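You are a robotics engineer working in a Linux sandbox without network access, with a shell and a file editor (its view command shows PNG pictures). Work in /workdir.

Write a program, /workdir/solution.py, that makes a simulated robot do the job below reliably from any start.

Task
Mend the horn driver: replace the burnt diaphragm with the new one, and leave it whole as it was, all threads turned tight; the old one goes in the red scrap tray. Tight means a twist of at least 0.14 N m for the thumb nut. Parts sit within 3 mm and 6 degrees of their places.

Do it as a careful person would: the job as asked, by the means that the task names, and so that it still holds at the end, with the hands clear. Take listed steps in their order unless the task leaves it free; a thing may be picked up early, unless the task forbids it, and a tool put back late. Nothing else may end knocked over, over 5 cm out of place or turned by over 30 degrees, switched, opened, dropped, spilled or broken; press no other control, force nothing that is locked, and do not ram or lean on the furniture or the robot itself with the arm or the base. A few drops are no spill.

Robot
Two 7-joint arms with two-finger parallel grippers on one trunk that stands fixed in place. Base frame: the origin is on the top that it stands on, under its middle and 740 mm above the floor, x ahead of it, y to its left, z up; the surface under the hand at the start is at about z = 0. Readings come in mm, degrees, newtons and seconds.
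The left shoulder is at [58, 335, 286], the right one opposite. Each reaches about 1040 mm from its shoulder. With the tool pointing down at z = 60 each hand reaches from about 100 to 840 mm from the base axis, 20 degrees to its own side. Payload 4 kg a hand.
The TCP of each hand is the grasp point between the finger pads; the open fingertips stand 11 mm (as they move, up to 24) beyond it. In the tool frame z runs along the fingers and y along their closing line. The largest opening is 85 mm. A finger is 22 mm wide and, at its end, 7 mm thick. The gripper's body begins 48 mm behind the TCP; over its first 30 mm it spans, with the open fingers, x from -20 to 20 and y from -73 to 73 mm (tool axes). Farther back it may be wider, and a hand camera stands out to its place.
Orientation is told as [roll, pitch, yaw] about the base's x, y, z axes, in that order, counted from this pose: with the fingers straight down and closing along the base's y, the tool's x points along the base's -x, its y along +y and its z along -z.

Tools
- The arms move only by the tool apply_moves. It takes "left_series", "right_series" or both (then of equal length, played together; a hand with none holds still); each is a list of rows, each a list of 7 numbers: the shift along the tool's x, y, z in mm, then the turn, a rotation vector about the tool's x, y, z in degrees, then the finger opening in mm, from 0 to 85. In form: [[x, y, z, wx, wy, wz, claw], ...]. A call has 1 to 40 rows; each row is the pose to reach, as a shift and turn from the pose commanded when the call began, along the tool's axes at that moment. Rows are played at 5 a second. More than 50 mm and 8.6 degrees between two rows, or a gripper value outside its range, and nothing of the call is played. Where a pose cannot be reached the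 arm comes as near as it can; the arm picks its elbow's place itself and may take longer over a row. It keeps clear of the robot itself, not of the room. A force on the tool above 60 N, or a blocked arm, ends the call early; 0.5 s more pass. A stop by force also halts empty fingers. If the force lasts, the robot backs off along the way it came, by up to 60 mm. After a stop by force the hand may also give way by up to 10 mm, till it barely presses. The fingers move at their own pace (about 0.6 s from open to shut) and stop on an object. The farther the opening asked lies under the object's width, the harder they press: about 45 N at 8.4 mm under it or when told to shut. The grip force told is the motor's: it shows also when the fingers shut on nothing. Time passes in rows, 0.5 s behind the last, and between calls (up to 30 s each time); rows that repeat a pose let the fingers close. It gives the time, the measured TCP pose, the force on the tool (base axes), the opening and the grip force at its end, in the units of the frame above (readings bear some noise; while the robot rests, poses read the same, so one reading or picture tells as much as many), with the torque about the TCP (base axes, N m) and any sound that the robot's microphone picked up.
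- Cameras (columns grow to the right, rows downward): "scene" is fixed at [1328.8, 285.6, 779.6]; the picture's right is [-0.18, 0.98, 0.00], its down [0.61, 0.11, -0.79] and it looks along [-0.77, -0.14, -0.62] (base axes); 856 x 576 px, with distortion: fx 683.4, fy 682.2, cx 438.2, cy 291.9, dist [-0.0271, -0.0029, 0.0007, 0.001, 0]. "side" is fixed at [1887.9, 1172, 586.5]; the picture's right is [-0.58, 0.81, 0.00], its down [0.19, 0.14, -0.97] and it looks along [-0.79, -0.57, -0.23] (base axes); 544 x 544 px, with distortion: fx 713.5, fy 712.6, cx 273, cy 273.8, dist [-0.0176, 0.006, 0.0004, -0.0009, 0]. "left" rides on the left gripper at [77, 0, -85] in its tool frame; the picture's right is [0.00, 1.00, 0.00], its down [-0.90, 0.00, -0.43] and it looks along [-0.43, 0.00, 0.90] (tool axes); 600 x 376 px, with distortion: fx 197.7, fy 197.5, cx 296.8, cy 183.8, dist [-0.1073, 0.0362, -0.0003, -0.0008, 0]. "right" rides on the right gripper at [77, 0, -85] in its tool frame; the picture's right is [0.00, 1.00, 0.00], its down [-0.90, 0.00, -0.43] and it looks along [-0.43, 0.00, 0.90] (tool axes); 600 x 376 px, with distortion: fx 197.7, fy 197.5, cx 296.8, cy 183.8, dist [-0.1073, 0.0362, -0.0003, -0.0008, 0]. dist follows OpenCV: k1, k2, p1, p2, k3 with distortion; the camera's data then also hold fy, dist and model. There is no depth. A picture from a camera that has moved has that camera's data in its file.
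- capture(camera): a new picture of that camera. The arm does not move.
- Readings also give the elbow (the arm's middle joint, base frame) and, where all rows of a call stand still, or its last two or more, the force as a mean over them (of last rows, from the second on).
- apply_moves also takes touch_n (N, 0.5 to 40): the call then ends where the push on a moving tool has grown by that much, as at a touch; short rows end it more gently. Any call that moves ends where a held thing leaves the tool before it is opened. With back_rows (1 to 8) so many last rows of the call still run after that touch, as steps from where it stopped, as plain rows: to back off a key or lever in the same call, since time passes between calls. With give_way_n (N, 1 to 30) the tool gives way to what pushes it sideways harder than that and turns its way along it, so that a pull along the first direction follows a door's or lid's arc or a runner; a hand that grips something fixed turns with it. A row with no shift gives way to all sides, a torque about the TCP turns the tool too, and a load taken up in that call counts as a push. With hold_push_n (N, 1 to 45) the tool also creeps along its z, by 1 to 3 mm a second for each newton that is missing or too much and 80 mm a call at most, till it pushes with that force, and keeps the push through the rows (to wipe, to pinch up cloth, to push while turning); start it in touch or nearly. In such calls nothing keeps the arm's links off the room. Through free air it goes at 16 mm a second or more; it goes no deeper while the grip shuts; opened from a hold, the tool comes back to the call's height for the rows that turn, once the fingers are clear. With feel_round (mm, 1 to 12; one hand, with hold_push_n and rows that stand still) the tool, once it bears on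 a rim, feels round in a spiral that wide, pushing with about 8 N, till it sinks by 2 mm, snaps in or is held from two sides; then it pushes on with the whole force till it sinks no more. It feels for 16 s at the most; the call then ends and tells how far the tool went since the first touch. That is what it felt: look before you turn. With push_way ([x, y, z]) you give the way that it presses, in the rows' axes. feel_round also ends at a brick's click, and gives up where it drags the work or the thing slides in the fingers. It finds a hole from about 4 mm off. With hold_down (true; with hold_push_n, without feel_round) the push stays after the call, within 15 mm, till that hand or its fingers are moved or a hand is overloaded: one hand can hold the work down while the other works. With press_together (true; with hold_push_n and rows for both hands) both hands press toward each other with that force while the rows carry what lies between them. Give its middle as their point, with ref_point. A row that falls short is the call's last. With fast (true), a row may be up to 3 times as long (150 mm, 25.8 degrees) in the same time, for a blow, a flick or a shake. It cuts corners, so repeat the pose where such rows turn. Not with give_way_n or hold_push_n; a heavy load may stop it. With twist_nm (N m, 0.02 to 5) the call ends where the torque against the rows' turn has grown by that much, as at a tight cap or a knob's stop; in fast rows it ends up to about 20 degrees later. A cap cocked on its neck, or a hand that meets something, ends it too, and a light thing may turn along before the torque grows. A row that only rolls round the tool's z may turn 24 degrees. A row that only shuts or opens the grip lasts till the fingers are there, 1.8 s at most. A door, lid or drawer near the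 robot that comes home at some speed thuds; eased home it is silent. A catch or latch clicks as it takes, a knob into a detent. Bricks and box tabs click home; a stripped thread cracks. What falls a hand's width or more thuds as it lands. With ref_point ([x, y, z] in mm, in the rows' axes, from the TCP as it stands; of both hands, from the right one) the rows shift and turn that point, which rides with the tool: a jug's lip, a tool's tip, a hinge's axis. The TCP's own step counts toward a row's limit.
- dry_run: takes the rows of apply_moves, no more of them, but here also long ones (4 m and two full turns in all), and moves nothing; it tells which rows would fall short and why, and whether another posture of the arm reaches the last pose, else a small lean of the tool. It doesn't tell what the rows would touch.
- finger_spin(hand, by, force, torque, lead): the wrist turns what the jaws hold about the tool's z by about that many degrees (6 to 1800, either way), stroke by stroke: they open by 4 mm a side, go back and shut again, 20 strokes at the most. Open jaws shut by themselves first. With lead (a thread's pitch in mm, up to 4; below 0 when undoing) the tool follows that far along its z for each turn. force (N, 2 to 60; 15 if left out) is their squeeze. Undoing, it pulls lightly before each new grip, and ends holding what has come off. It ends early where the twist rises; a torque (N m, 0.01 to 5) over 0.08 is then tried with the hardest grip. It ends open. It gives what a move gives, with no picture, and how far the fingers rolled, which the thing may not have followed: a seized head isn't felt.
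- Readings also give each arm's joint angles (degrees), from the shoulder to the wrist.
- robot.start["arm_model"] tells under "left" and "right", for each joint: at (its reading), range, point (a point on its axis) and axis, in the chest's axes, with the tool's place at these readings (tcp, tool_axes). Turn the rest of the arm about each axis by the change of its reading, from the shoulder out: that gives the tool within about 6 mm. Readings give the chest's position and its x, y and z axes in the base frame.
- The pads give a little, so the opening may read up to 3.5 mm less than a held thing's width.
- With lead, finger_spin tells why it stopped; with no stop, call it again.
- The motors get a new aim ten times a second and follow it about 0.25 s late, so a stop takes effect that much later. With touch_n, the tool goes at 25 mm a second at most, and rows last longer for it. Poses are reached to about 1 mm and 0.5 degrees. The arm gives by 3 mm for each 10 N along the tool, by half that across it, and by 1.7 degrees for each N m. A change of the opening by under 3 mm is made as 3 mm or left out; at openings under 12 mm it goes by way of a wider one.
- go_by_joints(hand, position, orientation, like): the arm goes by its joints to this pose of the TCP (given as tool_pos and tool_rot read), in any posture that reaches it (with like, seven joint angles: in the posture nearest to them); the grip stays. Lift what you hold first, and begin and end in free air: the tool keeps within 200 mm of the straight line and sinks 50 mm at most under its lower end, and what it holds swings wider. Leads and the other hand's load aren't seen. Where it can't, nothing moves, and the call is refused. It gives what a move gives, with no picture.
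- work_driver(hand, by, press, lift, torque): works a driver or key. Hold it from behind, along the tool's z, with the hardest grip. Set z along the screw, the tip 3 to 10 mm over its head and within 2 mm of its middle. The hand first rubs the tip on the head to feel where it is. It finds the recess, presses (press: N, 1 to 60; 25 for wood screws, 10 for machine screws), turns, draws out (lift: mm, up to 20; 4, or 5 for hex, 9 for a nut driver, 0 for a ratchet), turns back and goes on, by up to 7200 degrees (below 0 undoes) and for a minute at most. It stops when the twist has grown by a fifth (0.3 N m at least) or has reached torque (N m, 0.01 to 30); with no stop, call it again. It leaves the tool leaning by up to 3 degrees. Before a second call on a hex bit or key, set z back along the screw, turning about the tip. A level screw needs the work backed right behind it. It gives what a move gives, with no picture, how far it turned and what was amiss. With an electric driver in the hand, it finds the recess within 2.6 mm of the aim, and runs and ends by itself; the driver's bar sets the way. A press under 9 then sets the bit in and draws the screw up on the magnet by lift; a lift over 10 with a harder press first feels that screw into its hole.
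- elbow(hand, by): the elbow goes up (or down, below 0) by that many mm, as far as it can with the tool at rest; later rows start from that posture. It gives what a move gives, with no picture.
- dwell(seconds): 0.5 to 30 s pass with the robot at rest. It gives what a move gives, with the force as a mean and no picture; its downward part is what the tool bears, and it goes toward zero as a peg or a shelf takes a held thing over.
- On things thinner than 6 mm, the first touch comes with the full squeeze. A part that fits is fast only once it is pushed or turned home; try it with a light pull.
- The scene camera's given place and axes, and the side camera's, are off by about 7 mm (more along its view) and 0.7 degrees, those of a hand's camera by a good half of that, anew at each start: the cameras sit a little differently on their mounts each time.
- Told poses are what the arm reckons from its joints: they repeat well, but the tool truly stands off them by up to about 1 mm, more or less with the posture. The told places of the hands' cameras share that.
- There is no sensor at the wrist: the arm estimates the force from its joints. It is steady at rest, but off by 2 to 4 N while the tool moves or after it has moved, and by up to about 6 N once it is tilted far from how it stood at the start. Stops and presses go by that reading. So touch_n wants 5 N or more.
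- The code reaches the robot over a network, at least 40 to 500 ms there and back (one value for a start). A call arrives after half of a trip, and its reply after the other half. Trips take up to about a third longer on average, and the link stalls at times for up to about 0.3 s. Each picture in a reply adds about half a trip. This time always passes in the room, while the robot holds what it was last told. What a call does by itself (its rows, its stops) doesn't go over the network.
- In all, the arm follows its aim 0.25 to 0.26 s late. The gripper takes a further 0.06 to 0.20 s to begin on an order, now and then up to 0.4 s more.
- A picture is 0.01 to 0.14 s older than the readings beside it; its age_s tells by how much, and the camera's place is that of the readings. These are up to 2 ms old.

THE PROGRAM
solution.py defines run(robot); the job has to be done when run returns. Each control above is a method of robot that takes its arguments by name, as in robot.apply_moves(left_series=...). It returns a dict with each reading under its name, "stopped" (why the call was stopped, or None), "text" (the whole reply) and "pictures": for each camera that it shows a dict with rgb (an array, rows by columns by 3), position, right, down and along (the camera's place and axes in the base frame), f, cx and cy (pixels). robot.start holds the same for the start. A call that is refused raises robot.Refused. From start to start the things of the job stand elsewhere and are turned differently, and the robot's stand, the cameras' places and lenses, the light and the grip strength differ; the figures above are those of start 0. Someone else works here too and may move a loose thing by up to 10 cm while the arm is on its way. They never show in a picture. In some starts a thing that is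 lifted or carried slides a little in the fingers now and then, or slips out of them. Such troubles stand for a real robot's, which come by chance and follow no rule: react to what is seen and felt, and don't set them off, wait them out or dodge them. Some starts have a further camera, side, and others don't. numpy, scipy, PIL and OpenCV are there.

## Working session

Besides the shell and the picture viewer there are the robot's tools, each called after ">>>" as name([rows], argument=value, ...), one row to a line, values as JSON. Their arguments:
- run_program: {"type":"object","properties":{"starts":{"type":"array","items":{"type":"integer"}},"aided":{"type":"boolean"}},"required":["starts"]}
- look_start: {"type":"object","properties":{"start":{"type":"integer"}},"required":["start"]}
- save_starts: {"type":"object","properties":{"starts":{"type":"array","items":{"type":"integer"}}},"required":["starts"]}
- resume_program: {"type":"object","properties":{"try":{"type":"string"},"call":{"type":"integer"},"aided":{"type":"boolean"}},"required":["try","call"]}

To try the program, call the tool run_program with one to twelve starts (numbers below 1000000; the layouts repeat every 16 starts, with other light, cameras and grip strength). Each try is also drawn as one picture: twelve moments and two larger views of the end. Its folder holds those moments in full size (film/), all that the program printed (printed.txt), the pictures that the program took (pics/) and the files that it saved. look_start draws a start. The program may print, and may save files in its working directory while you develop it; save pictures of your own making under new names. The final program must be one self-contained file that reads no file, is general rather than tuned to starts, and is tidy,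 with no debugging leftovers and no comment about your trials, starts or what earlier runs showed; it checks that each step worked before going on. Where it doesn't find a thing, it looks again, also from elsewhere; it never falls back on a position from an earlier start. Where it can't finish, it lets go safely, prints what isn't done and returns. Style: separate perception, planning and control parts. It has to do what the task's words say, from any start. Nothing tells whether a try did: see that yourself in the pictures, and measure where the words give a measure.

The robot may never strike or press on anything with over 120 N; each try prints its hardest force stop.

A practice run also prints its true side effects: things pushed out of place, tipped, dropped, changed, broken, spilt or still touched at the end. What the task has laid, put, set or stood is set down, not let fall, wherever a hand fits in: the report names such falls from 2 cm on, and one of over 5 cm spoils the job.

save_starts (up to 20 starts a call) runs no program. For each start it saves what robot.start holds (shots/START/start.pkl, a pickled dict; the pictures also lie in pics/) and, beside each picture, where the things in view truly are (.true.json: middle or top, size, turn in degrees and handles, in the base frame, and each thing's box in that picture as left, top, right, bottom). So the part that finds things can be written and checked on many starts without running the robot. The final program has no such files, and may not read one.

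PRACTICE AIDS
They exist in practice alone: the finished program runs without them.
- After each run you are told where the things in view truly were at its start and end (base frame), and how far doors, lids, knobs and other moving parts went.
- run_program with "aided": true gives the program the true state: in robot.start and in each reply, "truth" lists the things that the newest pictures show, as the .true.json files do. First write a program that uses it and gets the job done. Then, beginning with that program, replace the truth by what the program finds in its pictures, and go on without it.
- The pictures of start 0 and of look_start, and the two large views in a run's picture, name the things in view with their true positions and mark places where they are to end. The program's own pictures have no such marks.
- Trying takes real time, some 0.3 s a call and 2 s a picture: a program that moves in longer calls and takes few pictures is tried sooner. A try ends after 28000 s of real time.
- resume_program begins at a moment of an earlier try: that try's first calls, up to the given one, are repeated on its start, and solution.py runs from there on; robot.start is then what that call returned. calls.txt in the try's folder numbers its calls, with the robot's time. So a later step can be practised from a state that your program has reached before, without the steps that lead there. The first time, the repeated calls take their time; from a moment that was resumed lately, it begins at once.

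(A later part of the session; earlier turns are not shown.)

View /tmp/sc0.png

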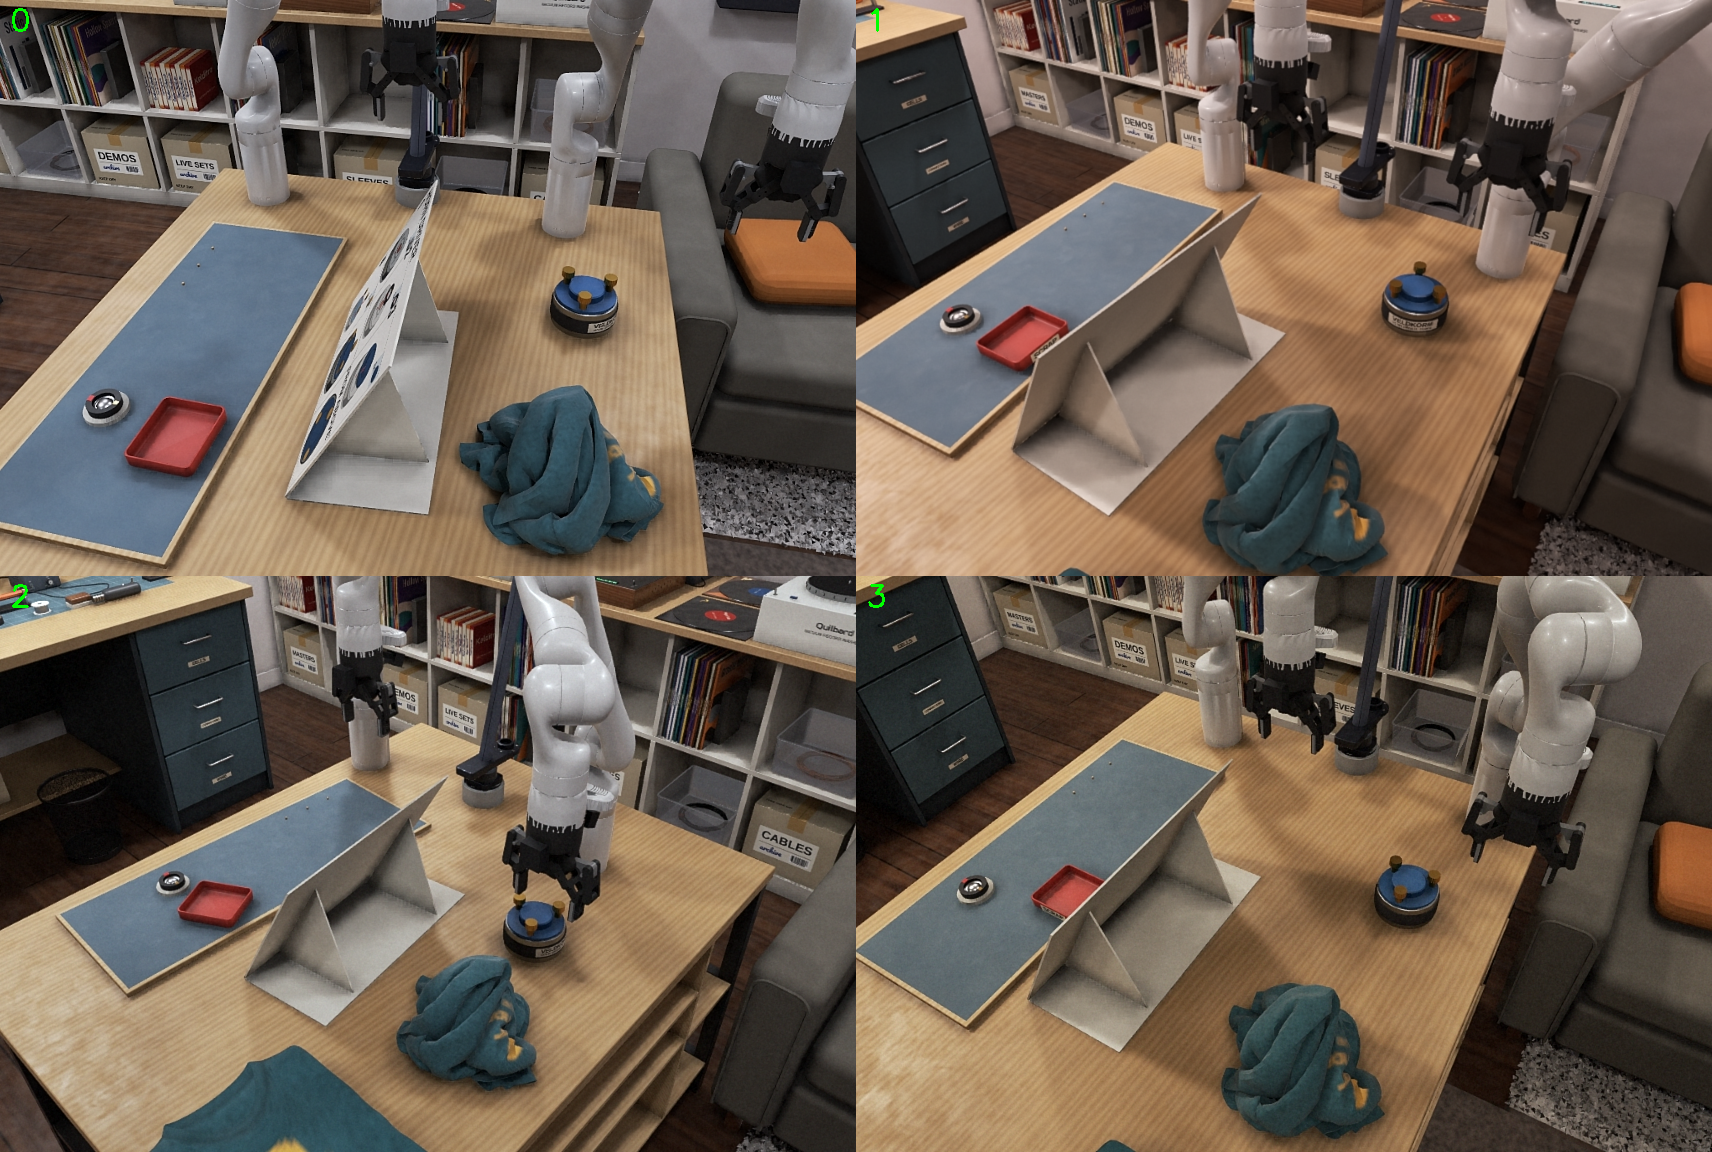

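View /tmp/sc1.png

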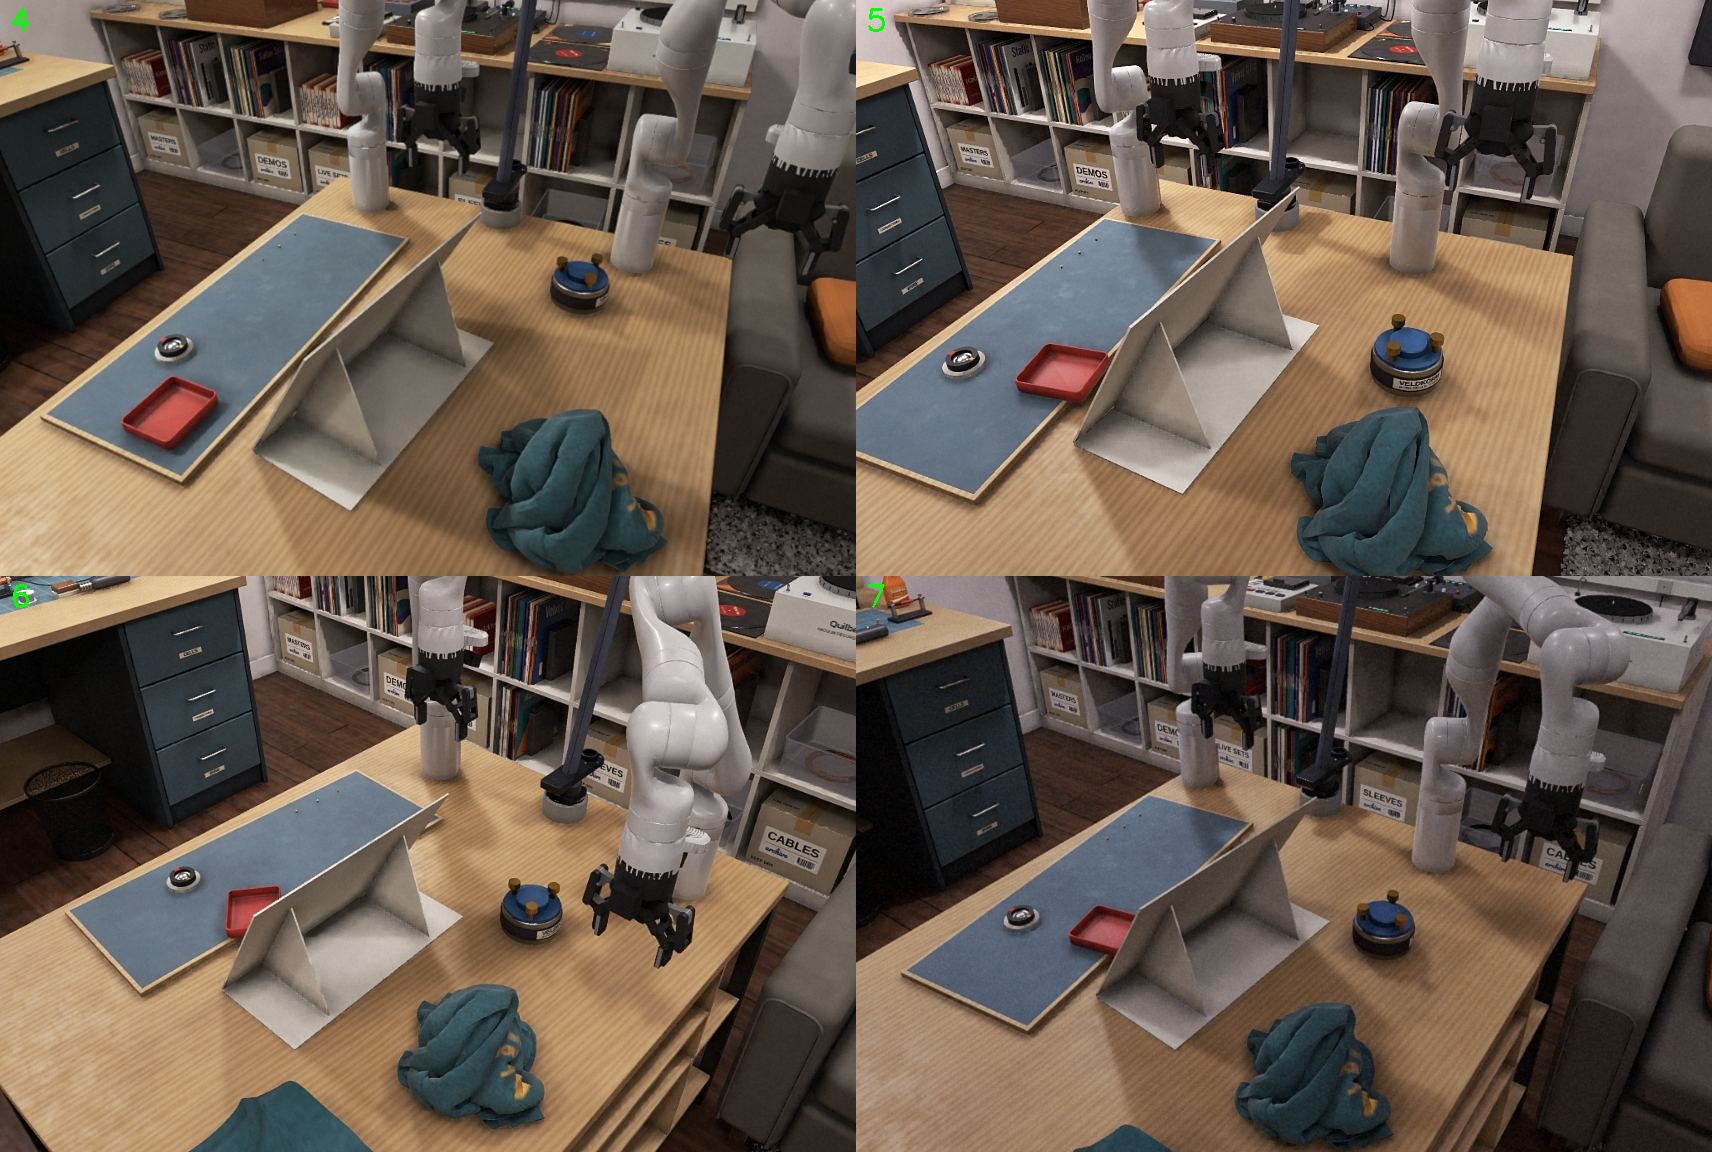

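View /tmp/sc2.png

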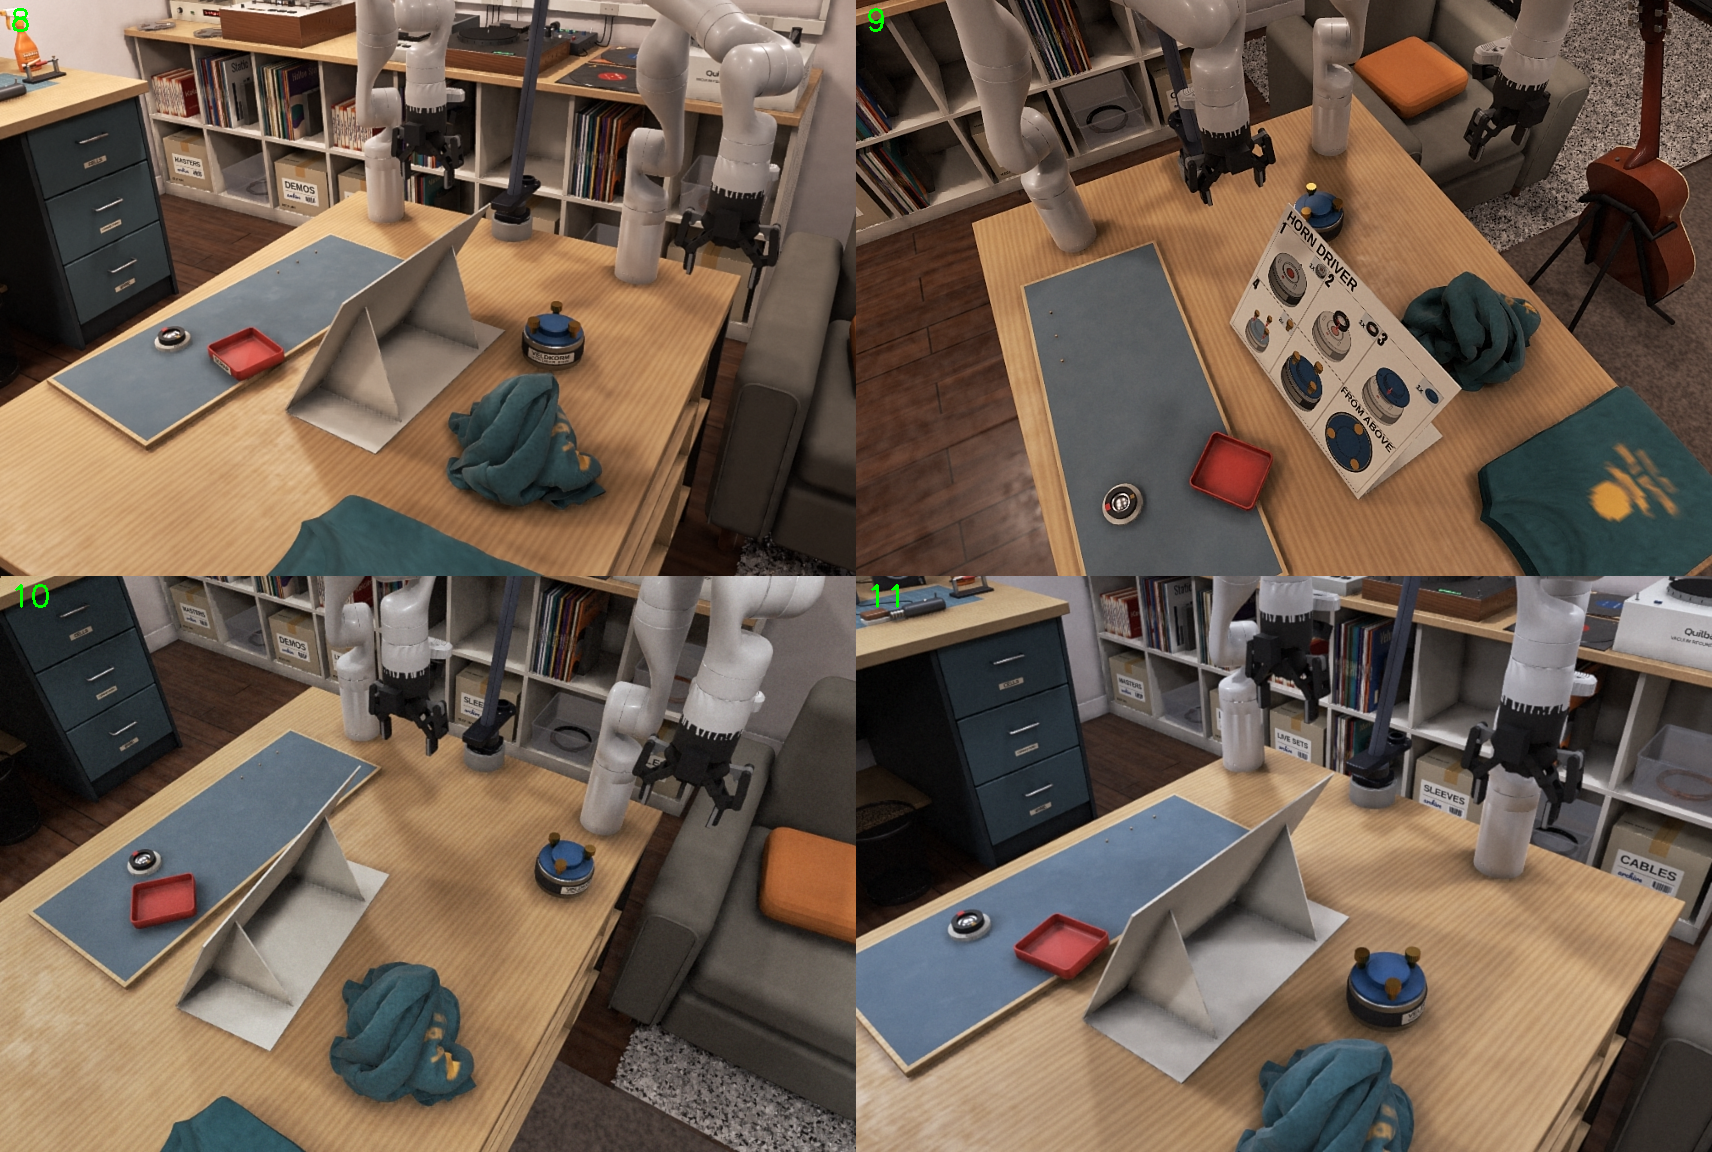

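View /tmp/sc3.png

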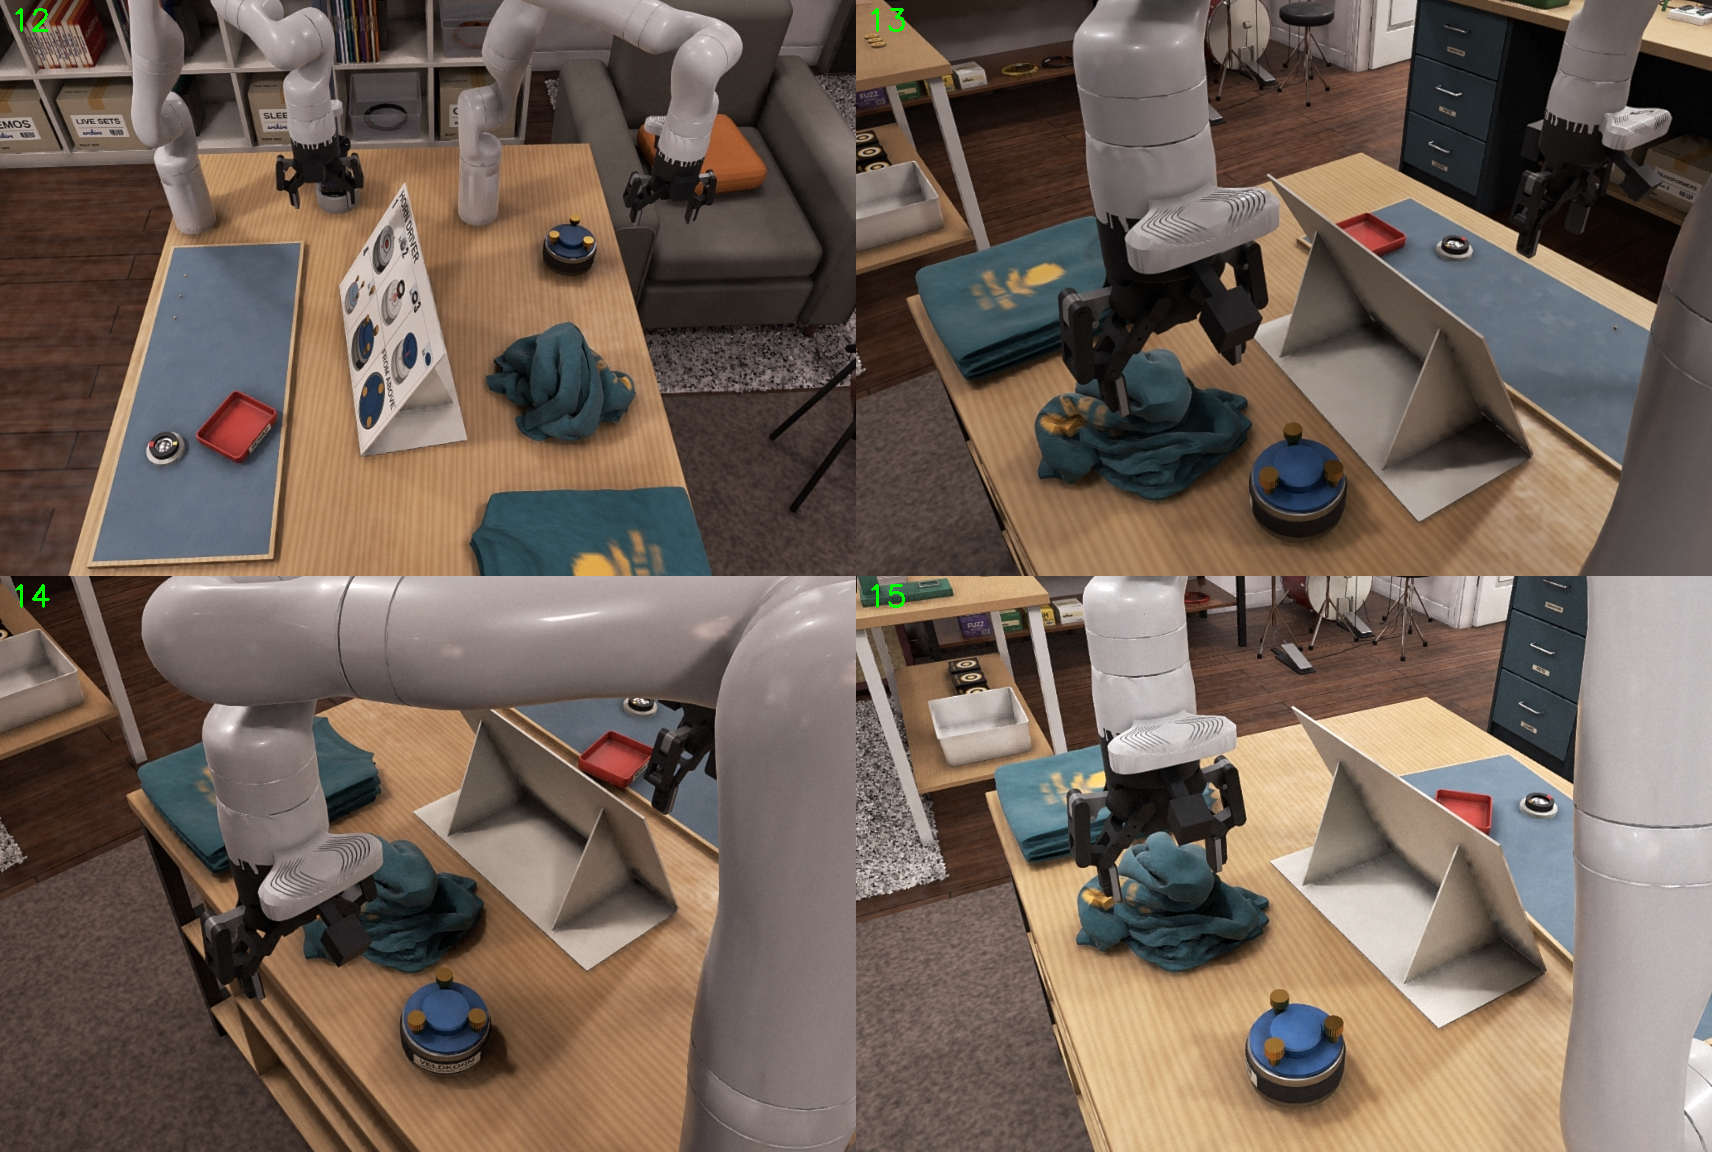

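```bash
cd /workdir; python3 -c "
import json
for s in range(16):
    d=json.load(open(f'shots/{s}/pics/000_scene.true.json'))
    print('---',s)
    for t in d['things']:
        if t['name']=='thumb nut': print('   nut',t['centre'],t['size'],t['foot_top_z'],end=''); continue
        print('\n ' if t['name']=='red scrap tray' else ' ',t['name'],t.get('centre',t.get('top')),t.get('size'),t.get('yaw'),t.get('foot_top_z',t.get('top_z')))
"
```

```text
--- 0
  horn driver [362.0, 375.0, 34.0] [115.0, 115.0, 67.0] 144.0 [0.0, 67.0]
  new diaphragm [733.0, -318.0, 27.0] [50.0, 50.0, 13.0] -1.0 [20.0, 33.0]
  driver back cover [362.0, 375.0, 62.0] [104.0, 104.0, 19.0] 144.0 [52.0, 71.0]
   nut [337.0, 341.0, 71.0] [22.0, 22.0, 28.0] [57.0, 85.0]   nut [404.0, 370.0, 71.0] [22.0, 22.0, 28.0] [57.0, 85.0]   nut [345.0, 413.0, 71.0] [22.0, 22.0, 28.0] [57.0, 85.0]
  red scrap tray [766.0, -183.0, 15.0] [104.0, 90.0] -2.0 None
  horn driver leaflet [606.0, 76.0, 133.0] [420.0, 193.0, 265.0] 4.0 [0.0, 265.0]
  teal tour t-shirt [734.0, 349.0, 41.0] None None 141.0
--- 1
  horn driver [294.0, 242.0, 34.0] [115.0, 115.0, 67.0] 108.0 [0.0, 67.0]
  new diaphragm [721.0, -423.0, 27.0] [50.0, 50.0, 13.0] 4.0 [20.0, 33.0]
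  driver back cover [294.0, 242.0, 62.0] [104.0, 104.0, 19.0] 108.0 [52.0, 71.0]
   nut [254.0, 230.0, 71.0] [22.0, 22.0, 28.0] [57.0, 85.0]   nut [325.0, 214.0, 71.0] [22.0, 22.0, 28.0] [57.0, 85.0]   nut [303.0, 284.0, 71.0] [22.0, 22.0, 28.0] [57.0, 85.0]
  red scrap tray [700.0, -285.0, 15.0] [104.0, 90.0] -179.0 None
  horn driver leaflet [656.0, -33.0, 133.0] [420.0, 193.0, 265.0] -2.0 [0.0, 265.0]
  teal tour t-shirt [734.0, 249.0, 41.0] None None 141.0
--- 2
  horn driver [333.0, 396.0, 34.0] [115.0, 115.0, 67.0] 174.0 [0.0, 67.0]
  new diaphragm [696.0, -240.0, 27.0] [50.0, 50.0, 13.0] -3.0 [20.0, 33.0]
  driver back cover [333.0, 396.0, 62.0] [104.0, 104.0, 19.0] 174.0 [52.0, 71.0]
   nut [328.0, 354.0, 71.0] [22.0, 22.0, 28.0] [57.0, 85.0]   nut [371.0, 413.0, 71.0] [22.0, 22.0, 28.0] [57.0, 85.0]   nut [299.0, 421.0, 71.0] [22.0, 22.0, 28.0] [57.0, 85.0]
  red scrap tray [677.0, -115.0, 15.0] [104.0, 90.0] -62.0 None
  teal tour t-shirt [584.0, 449.0, 41.0] None None 141.0
  horn driver leaflet [532.0, 141.0, 133.0] [420.0, 193.0, 265.0] 7.0 [0.0, 265.0]
  horn driver work board [539.0, -172.0, 10.0] [740.0, 300.0, 20.0] -3.0 [0.0, 20.0]
--- 3
  horn driver [357.0, 266.0, 34.0] [115.0, 115.0, 67.0] -91.0 [0.0, 67.0]
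  new diaphragm [718.0, -448.0, 27.0] [50.0, 50.0, 13.0] 0.0 [20.0, 33.0]
  driver back cover [357.0, 266.0, 62.0] [104.0, 104.0, 19.0] -91.0 [52.0, 71.0]
   nut [399.0, 265.0, 71.0] [22.0, 22.0, 28.0] [57.0, 85.0]   nut [337.0, 302.0, 71.0] [22.0, 22.0, 28.0] [57.0, 85.0]   nut [335.0, 230.0, 71.0] [22.0, 22.0, 28.0] [57.0, 85.0]
  red scrap tray [643.0, -272.0, 15.0] [104.0, 90.0] 89.0 None
  horn driver leaflet [632.0, -100.0, 133.0] [420.0, 193.0, 265.0] 0.0 [0.0, 265.0]
  teal tour t-shirt [734.0, 249.0, 41.0] None None 141.0
--- 4
  horn driver [243.0, 252.0, 34.0] [115.0, 115.0, 67.0] -178.0 [0.0, 67.0]
  new diaphragm [718.0, -367.0, 27.0] [50.0, 50.0, 13.0] 0.0 [20.0, 33.0]
  driver back cover [243.0, 252.0, 62.0] [104.0, 104.0, 19.0] -178.0 [52.0, 71.0]
   nut [245.0, 210.0, 71.0] [22.0, 22.0, 28.0] [57.0, 85.0]   nut [279.0, 275.0, 71.0] [22.0, 22.0, 28.0] [57.0, 85.0]   nut [206.0, 272.0, 71.0] [22.0, 22.0, 28.0] [57.0, 85.0]
  red scrap tray [838.0, -258.0, 15.0] [104.0, 90.0] 0.0 None
  horn driver leaflet [642.0, 18.0, 133.0] [420.0, 193.0, 265.0] -9.0 [0.0, 265.0]
  teal tour t-shirt [734.0, 349.0, 41.0] None None 141.0
--- 5
  horn driver [407.0, 407.0, 34.0] [115.0, 115.0, 67.0] 129.0 [0.0, 67.0]
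  new diaphragm [677.0, -261.0, 27.0] [50.0, 50.0, 13.0] 2.0 [20.0, 33.0]
  driver back cover [407.0, 407.0, 62.0] [104.0, 104.0, 19.0] 129.0 [52.0, 71.0]
   nut [374.0, 380.0, 71.0] [22.0, 22.0, 28.0] [57.0, 85.0]   nut [446.0, 392.0, 71.0] [22.0, 22.0, 28.0] [57.0, 85.0]   nut [400.0, 448.0, 71.0] [22.0, 22.0, 28.0] [57.0, 85.0]
  red scrap tray [637.0, -89.0, 15.0] [104.0, 90.0] -81.0 None
  horn driver leaflet [540.0, 119.0, 133.0] [420.0, 193.0, 265.0] -5.0 [0.0, 265.0]
  horn driver work board [515.0, -207.0, 10.0] [740.0, 300.0, 20.0] 2.0 [0.0, 20.0]
  scrap tray [637.0, -89.0, 24.0] [115.0, 100.0, 24.0] -81.0 [12.0, 36.0]
  teal tour t-shirt [684.0, 449.0, 41.0] None None 141.0
--- 6
  horn driver [361.0, 171.0, 34.0] [115.0, 115.0, 67.0] -178.0 [0.0, 67.0]
  new diaphragm [736.0, -409.0, 27.0] [50.0, 50.0, 13.0] -3.0 [20.0, 33.0]
  driver back cover [361.0, 171.0, 62.0] [104.0, 104.0, 19.0] -178.0 [52.0, 71.0]
   nut [363.0, 129.0, 71.0] [22.0, 22.0, 28.0] [57.0, 85.0]   nut [396.0, 194.0, 71.0] [22.0, 22.0, 28.0] [57.0, 85.0]   nut [324.0, 191.0, 71.0] [22.0, 22.0, 28.0] [57.0, 85.0]
  red scrap tray [703.0, -222.0, 15.0] [104.0, 90.0] 52.0 None
  teal tour t-shirt [684.0, 299.0, 41.0] None None 141.0
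  horn driver leaflet [642.0, -29.0, 133.0] [420.0, 193.0, 265.0] 1.0 [0.0, 265.0]
--- 7
  horn driver [364.0, 369.0, 34.0] [115.0, 115.0, 67.0] -141.0 [0.0, 67.0]
  new diaphragm [718.0, -222.0, 27.0] [50.0, 50.0, 13.0] 7.0 [20.0, 33.0]
  driver back cover [364.0, 369.0, 62.0] [104.0, 104.0, 19.0] -141.0 [52.0, 71.0]
   nut [390.0, 337.0, 71.0] [22.0, 22.0, 28.0] [57.0, 85.0]   nut [379.0, 409.0, 71.0] [22.0, 22.0, 28.0] [57.0, 85.0]   nut [322.0, 363.0, 71.0] [22.0, 22.0, 28.0] [57.0, 85.0]
  red scrap tray [654.0, -52.0, 15.0] [104.0, 90.0] -77.0 None
  horn driver leaflet [574.0, 147.0, 133.0] [420.0, 193.0, 265.0] -4.0 [0.0, 265.0]
  horn driver work board [552.0, -181.0, 10.0] [740.0, 300.0, 20.0] 7.0 [0.0, 20.0]
  scrap tray [654.0, -52.0, 24.0] [115.0, 100.0, 24.0] -77.0 [12.0, 36.0]
  teal tour t-shirt [734.0, 449.0, 41.0] None None 141.0
--- 8
  horn driver [437.0, 284.0, 34.0] [115.0, 115.0, 67.0] 107.0 [0.0, 67.0]
  new diaphragm [766.0, -359.0, 27.0] [50.0, 50.0, 13.0] -7.0 [20.0, 33.0]
  driver back cover [437.0, 284.0, 62.0] [104.0, 104.0, 19.0] 107.0 [52.0, 71.0]
   nut [397.0, 271.0, 71.0] [22.0, 22.0, 28.0] [57.0, 85.0]   nut [468.0, 255.0, 71.0] [22.0, 22.0, 28.0] [57.0, 85.0]   nut [447.0, 325.0, 71.0] [22.0, 22.0, 28.0] [57.0, 85.0]
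  red scrap tray [739.0, -197.0, 15.0] [104.0, 90.0] 73.0 None
  horn driver leaflet [614.0, 64.0, 133.0] [420.0, 193.0, 265.0] -4.0 [0.0, 265.0]
  teal tour t-shirt [734.0, 349.0, 41.0] None None 141.0
  horn driver work board [615.0, -280.0, 10.0] [740.0, 300.0, 20.0] -7.0 [0.0, 20.0]
--- 9
  horn driver [286.0, 172.0, 34.0] [115.0, 115.0, 67.0] -157.0 [0.0, 67.0]
  new diaphragm [680.0, -410.0, 27.0] [50.0, 50.0, 13.0] -3.0 [20.0, 33.0]
  driver back cover [286.0, 172.0, 62.0] [104.0, 104.0, 19.0] -157.0 [52.0, 71.0]
   nut [302.0, 134.0, 71.0] [22.0, 22.0, 28.0] [57.0, 85.0]   nut [311.0, 206.0, 71.0] [22.0, 22.0, 28.0] [57.0, 85.0]   nut [244.0, 177.0, 71.0] [22.0, 22.0, 28.0] [57.0, 85.0]
  red scrap tray [715.0, -226.0, 15.0] [104.0, 90.0] -139.0 None
  teal tour t-shirt [684.0, 299.0, 41.0] None None 141.0
  horn driver leaflet [630.0, 11.0, 133.0] [420.0, 193.0, 265.0] 7.0 [0.0, 265.0]
  horn driver work board [523.0, -342.0, 10.0] [740.0, 300.0, 20.0] -3.0 [0.0, 20.0]
--- 10
  horn driver [265.0, 325.0, 34.0] [115.0, 115.0, 67.0] 153.0 [0.0, 67.0]
  new diaphragm [693.0, -412.0, 27.0] [50.0, 50.0, 13.0] -2.0 [20.0, 33.0]
  driver back cover [265.0, 325.0, 62.0] [104.0, 104.0, 19.0] 153.0 [52.0, 71.0]
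   nut [246.0, 288.0, 71.0] [22.0, 22.0, 28.0] [57.0, 85.0]   nut [306.0, 328.0, 71.0] [22.0, 22.0, 28.0] [57.0, 85.0]   nut [241.0, 360.0, 71.0] [22.0, 22.0, 28.0] [57.0, 85.0]
  red scrap tray [742.0, -291.0, 15.0] [104.0, 90.0] -41.0 None
  horn driver leaflet [665.0, -43.0, 133.0] [420.0, 193.0, 265.0] 8.0 [0.0, 265.0]
--- 11
  horn driver [497.0, 366.0, 34.0] [115.0, 115.0, 67.0] -169.0 [0.0, 67.0]
  new diaphragm [803.0, -250.0, 27.0] [50.0, 50.0, 13.0] -1.0 [20.0, 33.0]
  driver back cover [497.0, 366.0, 62.0] [104.0, 104.0, 19.0] -169.0 [52.0, 71.0]
   nut [505.0, 325.0, 71.0] [22.0, 22.0, 28.0] [57.0, 85.0]   nut [529.0, 393.0, 71.0] [22.0, 22.0, 28.0] [57.0, 85.0]   nut [457.0, 380.0, 71.0] [22.0, 22.0, 28.0] [57.0, 85.0]
  red scrap tray [737.0, -83.0, 15.0] [104.0, 90.0] -77.0 None
  horn driver leaflet [586.0, 129.0, 133.0] [420.0, 193.0, 265.0] 5.0 [0.0, 265.0]
--- 12
  horn driver [220.0, 518.0, 34.0] [115.0, 115.0, 67.0] -166.0 [0.0, 67.0]
  new diaphragm [681.0, -272.0, 27.0] [50.0, 50.0, 13.0] 1.0 [20.0, 33.0]
  driver back cover [220.0, 518.0, 62.0] [104.0, 104.0, 19.0] -166.0 [52.0, 71.0]
   nut [230.0, 477.0, 71.0] [22.0, 22.0, 28.0] [57.0, 85.0]   nut [251.0, 547.0, 71.0] [22.0, 22.0, 28.0] [57.0, 85.0]   nut [180.0, 530.0, 71.0] [22.0, 22.0, 28.0] [57.0, 85.0]
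  red scrap tray [645.0, -148.0, 15.0] [104.0, 90.0] 149.0 None
  horn driver leaflet [481.0, 141.0, 133.0] [420.0, 193.0, 265.0] 8.0 [0.0, 265.0]
  teal tour t-shirt [584.0, 449.0, 41.0] None None 141.0
  horn driver work board [520.0, -214.0, 10.0] [740.0, 300.0, 20.0] 1.0 [0.0, 20.0]
  scrap tray [645.0, -148.0, 24.0] [115.0, 100.0, 24.0] 149.0 [12.0, 36.0]
--- 13
  horn driver [421.0, 351.0, 34.0] [115.0, 115.0, 67.0] 122.0 [0.0, 67.0]
  new diaphragm [691.0, -216.0, 27.0] [50.0, 50.0, 13.0] -1.0 [20.0, 33.0]
  driver back cover [421.0, 351.0, 62.0] [104.0, 104.0, 19.0] 122.0 [52.0, 71.0]
   nut [385.0, 329.0, 71.0] [22.0, 22.0, 28.0] [57.0, 85.0]   nut [458.0, 331.0, 71.0] [22.0, 22.0, 28.0] [57.0, 85.0]   nut [419.0, 393.0, 71.0] [22.0, 22.0, 28.0] [57.0, 85.0]
  red scrap tray [813.0, -107.0, 15.0] [104.0, 90.0] -1.0 None
  horn driver leaflet [515.0, 139.0, 133.0] [420.0, 193.0, 265.0] -5.0 [0.0, 265.0]
  horn driver work board [532.0, -154.0, 10.0] [740.0, 300.0, 20.0] -1.0 [0.0, 20.0]
  teal tour t-shirt [634.0, 449.0, 41.0] None None 141.0
--- 14
  horn driver [463.0, 270.0, 34.0] [115.0, 115.0, 67.0] -127.0 [0.0, 67.0]
  new diaphragm [798.0, -512.0, 27.0] [50.0, 50.0, 13.0] -3.0 [20.0, 33.0]
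  driver back cover [463.0, 270.0, 62.0] [104.0, 104.0, 19.0] -127.0 [52.0, 71.0]
   nut [496.0, 245.0, 71.0] [22.0, 22.0, 28.0] [57.0, 85.0]   nut [468.0, 312.0, 71.0] [22.0, 22.0, 28.0] [57.0, 85.0]   nut [424.0, 254.0, 71.0] [22.0, 22.0, 28.0] [57.0, 85.0]
  red scrap tray [706.0, -334.0, 15.0] [104.0, 90.0] -78.0 None
  horn driver leaflet [627.0, -60.0, 133.0] [420.0, 193.0, 265.0] -3.0 [0.0, 265.0]
--- 15
  horn driver [405.0, 415.0, 34.0] [115.0, 115.0, 67.0] 149.0 [0.0, 67.0]
  new diaphragm [710.0, -243.0, 27.0] [50.0, 50.0, 13.0] -5.0 [20.0, 33.0]
  driver back cover [405.0, 415.0, 62.0] [104.0, 104.0, 19.0] 149.0 [52.0, 71.0]
   nut [383.0, 379.0, 71.0] [22.0, 22.0, 28.0] [57.0, 85.0]   nut [447.0, 415.0, 71.0] [22.0, 22.0, 28.0] [57.0, 85.0]   nut [384.0, 452.0, 71.0] [22.0, 22.0, 28.0] [57.0, 85.0]
  red scrap tray [747.0, -96.0, 15.0] [104.0, 90.0] -42.0 None
  horn driver leaflet [594.0, 146.0, 133.0] [420.0, 193.0, 265.0] 4.0 [0.0, 265.0]
  teal tour t-shirt [734.0, 449.0, 41.0] None None 141.0
  horn driver work board [556.0, -169.0, 10.0] [740.0, 300.0, 20.0] -5.0 [0.0, 20.0]
```

```bash
mkdir -p /workdir/dev; cd /workdir; cat > dev/base.py <<'EOF'
import numpy as np, cv2, pickle, time
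from scipy.spatial.transform import Rotation as Rot
R0 = np.diag([-1., 1., -1.])
def rpy2R(r): return Rot.from_euler('xyz', r, degrees=True).as_matrix() @ R0
def R2rpy(R): return Rot.from_matrix(R @ R0).as_euler('xyz', degrees=True)
def down(yaw): return rpy2R([0, 0, yaw])
class Arm:
    def __init__(s, robot, side, st):
        s.r, s.side, s.st = robot, side, st
        s.claw = min(85, st['last'][side + '_opening'])
    @property
    def p(s): return np.array(s.st['last'][s.side + '_tool_pos'], float)
    @property
    def R(s): return rpy2R(s.st['last'][s.side + '_tool_rot'])
    def get(s, k): return s.st['last'][s.side + '_' + k]
    def call(s, name, **kw):
        out = getattr(s.r, name)(**kw)
        if 'left_tool_pos' in out: s.st['last'] = out
        return out
    def rows(s, p, R=None, claw=None, step=40, astep=8, hold=0):
        if claw is not None: s.claw = claw
        R = s.R if R is None else R
        d = s.R.T @ (np.array(p, float) - s.p)
        w = Rot.from_matrix(s.R.T @ R).as_rotvec(degrees=True)
        n = int(max(1, np.ceil(np.linalg.norm(d) / step), np.ceil(np.linalg.norm(w) / astep)))
        rows = [[*(d * k / n), *(w * k / n), s.claw] for k in range(1, n + 1)]
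        rows += [rows[-1]] * hold
        return [[float(v) for v in r] for r in rows]
    def move(s, p, R=None, claw=None, step=40, astep=8, hold=0, **kw):
        out = s.call('apply_moves', **{s.side + '_series': s.rows(p, R, claw, step, astep, hold)}, **kw)
        s.log('move', out)
        return out
    def log(s, tag, out):
        print(tag, s.side, 't', out['t'], s.get('tool_pos'), s.get('tool_rot'), 'F', s.get('force'), 'T', s.get('wrist_torque'), 'open', s.get('opening'), s.get('grasp_force'), 'J', s.get('joint angles'), 'stop', out['stopped'], list(out.get('pictures', {})))
    def snap(s, name, cam=None):
        cam = cam or s.side
        out = s.call('capture', camera=cam)
        pic = out['pictures'][cam]
        pickle.dump(dict(pic=pic, p=s.p, R=s.R, truth=out.get('truth'), opening=s.get('opening')), open(name + '.pkl', 'wb'))
        return out
def thing(truth, name):
    ts = truth['things'] if isinstance(truth, dict) else truth
    return [t for t in ts if t['name'] == name]
EOF
cat dev/base.py > solution.py; cat >> solution.py <<'EOF'
def run(robot):
    st = {'last': robot.start}
    L, R = Arm(robot, 'left', st), Arm(robot, 'right', st)
    T = robot.start['truth']
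    print(T)
    drv = np.array(thing(T, 'horn driver')[0]['centre']); new = np.array(thing(T, 'new diaphragm')[0]['centre'])
    o = L.move([drv[0], drv[1], 280]); print(o['text'])
    o = L.snap('d280'); print(o['text']); print(o.keys())
    L.move([drv[0]+20, drv[1], 160]); L.snap('d160')
    L.move([drv[0]+20, drv[1], 110]); L.snap('d110')
    L.move([drv[0]+20, drv[1], 200])
    R.move([400, -250, 350])
    R.move([560, -200, 220], rpy2R([45, 0, 0])); R.snap('leaf0')
    R.move([600, -100, 230], rpy2R([0, -20, 90])); R.snap('leaf1')
    R.move([600, -250, 230], down(0))
    R.move([new[0], new[1], 150]); R.snap('n150')
    R.move([new[0], new[1], 80]); R.snap('n80')
    R.move([new[0], new[1], 50]); R.snap('n50')
    R.move([new[0], new[1], 120])
    R.move([300, -380, 80]); R.snap('pins')
EOF
```

```text
(no output)
```

>>> run_program(starts=[0], aided=true)

```text
start 0: the program ran to its end; ended at 29 s after 22 calls; force stops 0; side effects: none; picture: runs/002_start0/film.png
truly, at the start (base frame, mm): horn driver middle [362.0, 375.0, 34.0], turned 144.0 degrees; new diaphragm middle [733.0, -318.0, 27.0], turned -1.0 degrees; driver back cover middle [362.0, 375.0, 62.0], turned 144.0 degrees; thumb nut middle [337.0, 341.0, 71.0], turned 144.0 degrees; thumb nut middle [404.0, 370.0, 71.0], turned 144.0 degrees; thumb nut middle [345.0, 413.0, 71.0], turned 144.0 degrees; red scrap tray top [766.0, -183.0, 15.0], turned -2.0 degrees; horn driver leaflet middle [606.0, 76.0, 133.0], turned 4.0 degrees; teal tour t-shirt middle [734.0, 349.0, 41.0], its own corners (two of the hem, then the upper outer ends) [[690.0, 213.0, 2.0], [716.0, 349.0, 1.0], [811.0, 263.0, 3.0], [655.0, 279.0, 1.0]], the middle of its top edge [743.0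, 488.0, 9.0], 13% lying open
truly, at the end (base frame, mm): horn driver middle [362.0, 375.0, 34.0], turned 144.0 degrees; new diaphragm middle [733.0, -318.0, 27.0], turned -1.0 degrees; driver back cover middle [362.0, 375.0, 62.0], turned 144.0 degrees; thumb nut middle [337.0, 341.0, 71.0], turned 144.0 degrees; thumb nut middle [404.0, 370.0, 71.0], turned 144.0 degrees; thumb nut middle [345.0, 413.0, 71.0], turned 144.0 degrees; red scrap tray top [766.0, -183.0, 15.0], turned -2.0 degrees; horn driver work board middle [574.0, -255.0, 10.0], turned -1.0 degrees; teal tour t-shirt middle [734.0, 349.0, 41.0], its own corners (two of the hem, then the upper outer ends) [[690.0, 213.0, 2.0], [716.0, 349.0, 1.0], [811.0, 263.0, 3.0], [655.0, 279.0, 1.0]], the middle of its top edge [743.0, 488.0, 9.0], 13% lying open; horn driver leaflet middle [606.0, 76.0, 133.0], turned 4.0 degrees
]
right_wrist_torque: [-0.01, -0.01, 0.01]
right_opening: 85.3
right_grasp_force: 0.1
right_joint angles: [53.1, 27.1, 1.6, 61.4, -0.7, 91.4, 128.3]
right_elbow: [180.0, -180.0, 659.8]
left joints allow a turn about the tool's z of: [340.0, 0.0]
chest position: [0.1, -0.1, 285.8]
chest axes: [[1.0, 0.0, 0.0], [0.0, 1.0, 0.0], [0.0, 0.0, 1.0]]
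taken
dict_keys(['stopped', 'text', 'taken', 'truth', 'pictures'])
move left t 3.9 [382.3, 375.3, 160.3] [0.0, 0.1, 0.1] F [0.0, -0.7, 0.5] T [0.17, -0.17, 0.08] open 85.3 0.1 J [7.1, 14.5, 18.5, 121.4, -6.4, 45.1, -164.6] stop None []
move left t 5.4 [381.4, 374.5, 109.6] [0.0, 0.1, 0.0] F [-0.1, -1.0, 2.1] T [0.13, 0.04, 0.02] open 85.3 0.0 J [5.3, 20.9, 17.0, 125.7, -10.6, 34.8, -160.6] stop None []
move left t 7.0 [382.1, 375.4, 200.3] [0.0, -0.1, 0.0] F [1.1, -0.6, -0.1] T [-0.03, 0.13, -0.02] open 85.3 0.0 J [9.4, 10.1, 20.5, 117.7, -4.4, 52.8, -166.5] stop None []
move right t 9.6 [399.5, -250.3, 349.9] [0.3, -0.1, 0.0] F [-0.6, -0.4, 0.3] T [-0.01, 0.05, -0.07] open 85.3 0.1 J [21.5, 4.8, 9.7, 93.5, -1.1, 81.6, 168.3] stop None []
move right t 12.3 [560.5, -199.6, 221.0] [45.0, 0.0, 0.2] F [0.2, -2.7, 1.5] T [0.13, -0.1, -0.11] open 85.3 0.1 J [-42.3, 53.1, -62.2, 87.1, 0.2, 56.6, 175.5] stop None []
move right t 15.4 [585.8, -137.8, 224.6] [20.7, -21.2, 53.8] F [0.1, -0.5, 0.6] T [0.01, -0.14, -0.08] open 85.3 0.1 J [-13.3, 93.4, -140.5, 72.7, 88.9, 114.8, 175.3] stop None []
move right t 18.2 [599.9, -250.3, 231.7] [-0.2, -0.4, -0.2] F [0.4, 0.0, 2.4] T [-0.05, 0.09, -0.13] open 85.3 0.0 J [-22.6, 64.7, -93.7, 69.6, 67.6, 101.6, 129.7] stop None []
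move right t 20.1 [733.0, -316.2, 148.6] [-0.3, -0.1, 0.1] F [2.1, -1.1, 1.3] T [0.08, 0.46, -0.01] open 85.3 0.0 J [-14.1, 74.8, -84.9, 37.2, 77.0, 99.1, 156.7] stop None []
move right t 21.6 [733.8, -318.0, 81.0] [-0.3, -0.3, 0.1] F [-0.1, -0.4, 0.7] T [-0.06, -0.02, -0.22] open 85.3 0.0 J [-16.5, 80.1, -84.6, 43.3, 79.7, 93.5, 153.4] stop None []
move right t 23.1 [732.2, -318.1, 49.5] [-0.3, -0.2, 0.1] F [0.0, 0.9, 0.1] T [-0.13, 0.0, -0.02] open 85.3 0.0 J [-17.3, 82.2, -83.1, 45.5, 80.0, 90.6, 152.2] stop None []
move right t 24.5 [733.1, -317.9, 119.6] [-0.3, -0.2, 0.1] F [-0.3, -0.3, 0.8] T [0.13, 0.06, -0.03] open 85.3 0.1 J [-15.6, 77.1, -85.3, 40.7, 78.4, 96.6, 154.9] stop None []
move right t 28.2 [301.2, -379.9, 80.0] [-0.3, -0.2, 0.1] F [0.7, -1.0, -0.1] T [0.14, 0.04, 0.07] open 85.3 0.0 J [-61.6, 70.4, -99.1, 139.3, 70.6, 81.2, 102.4] stop None []
```

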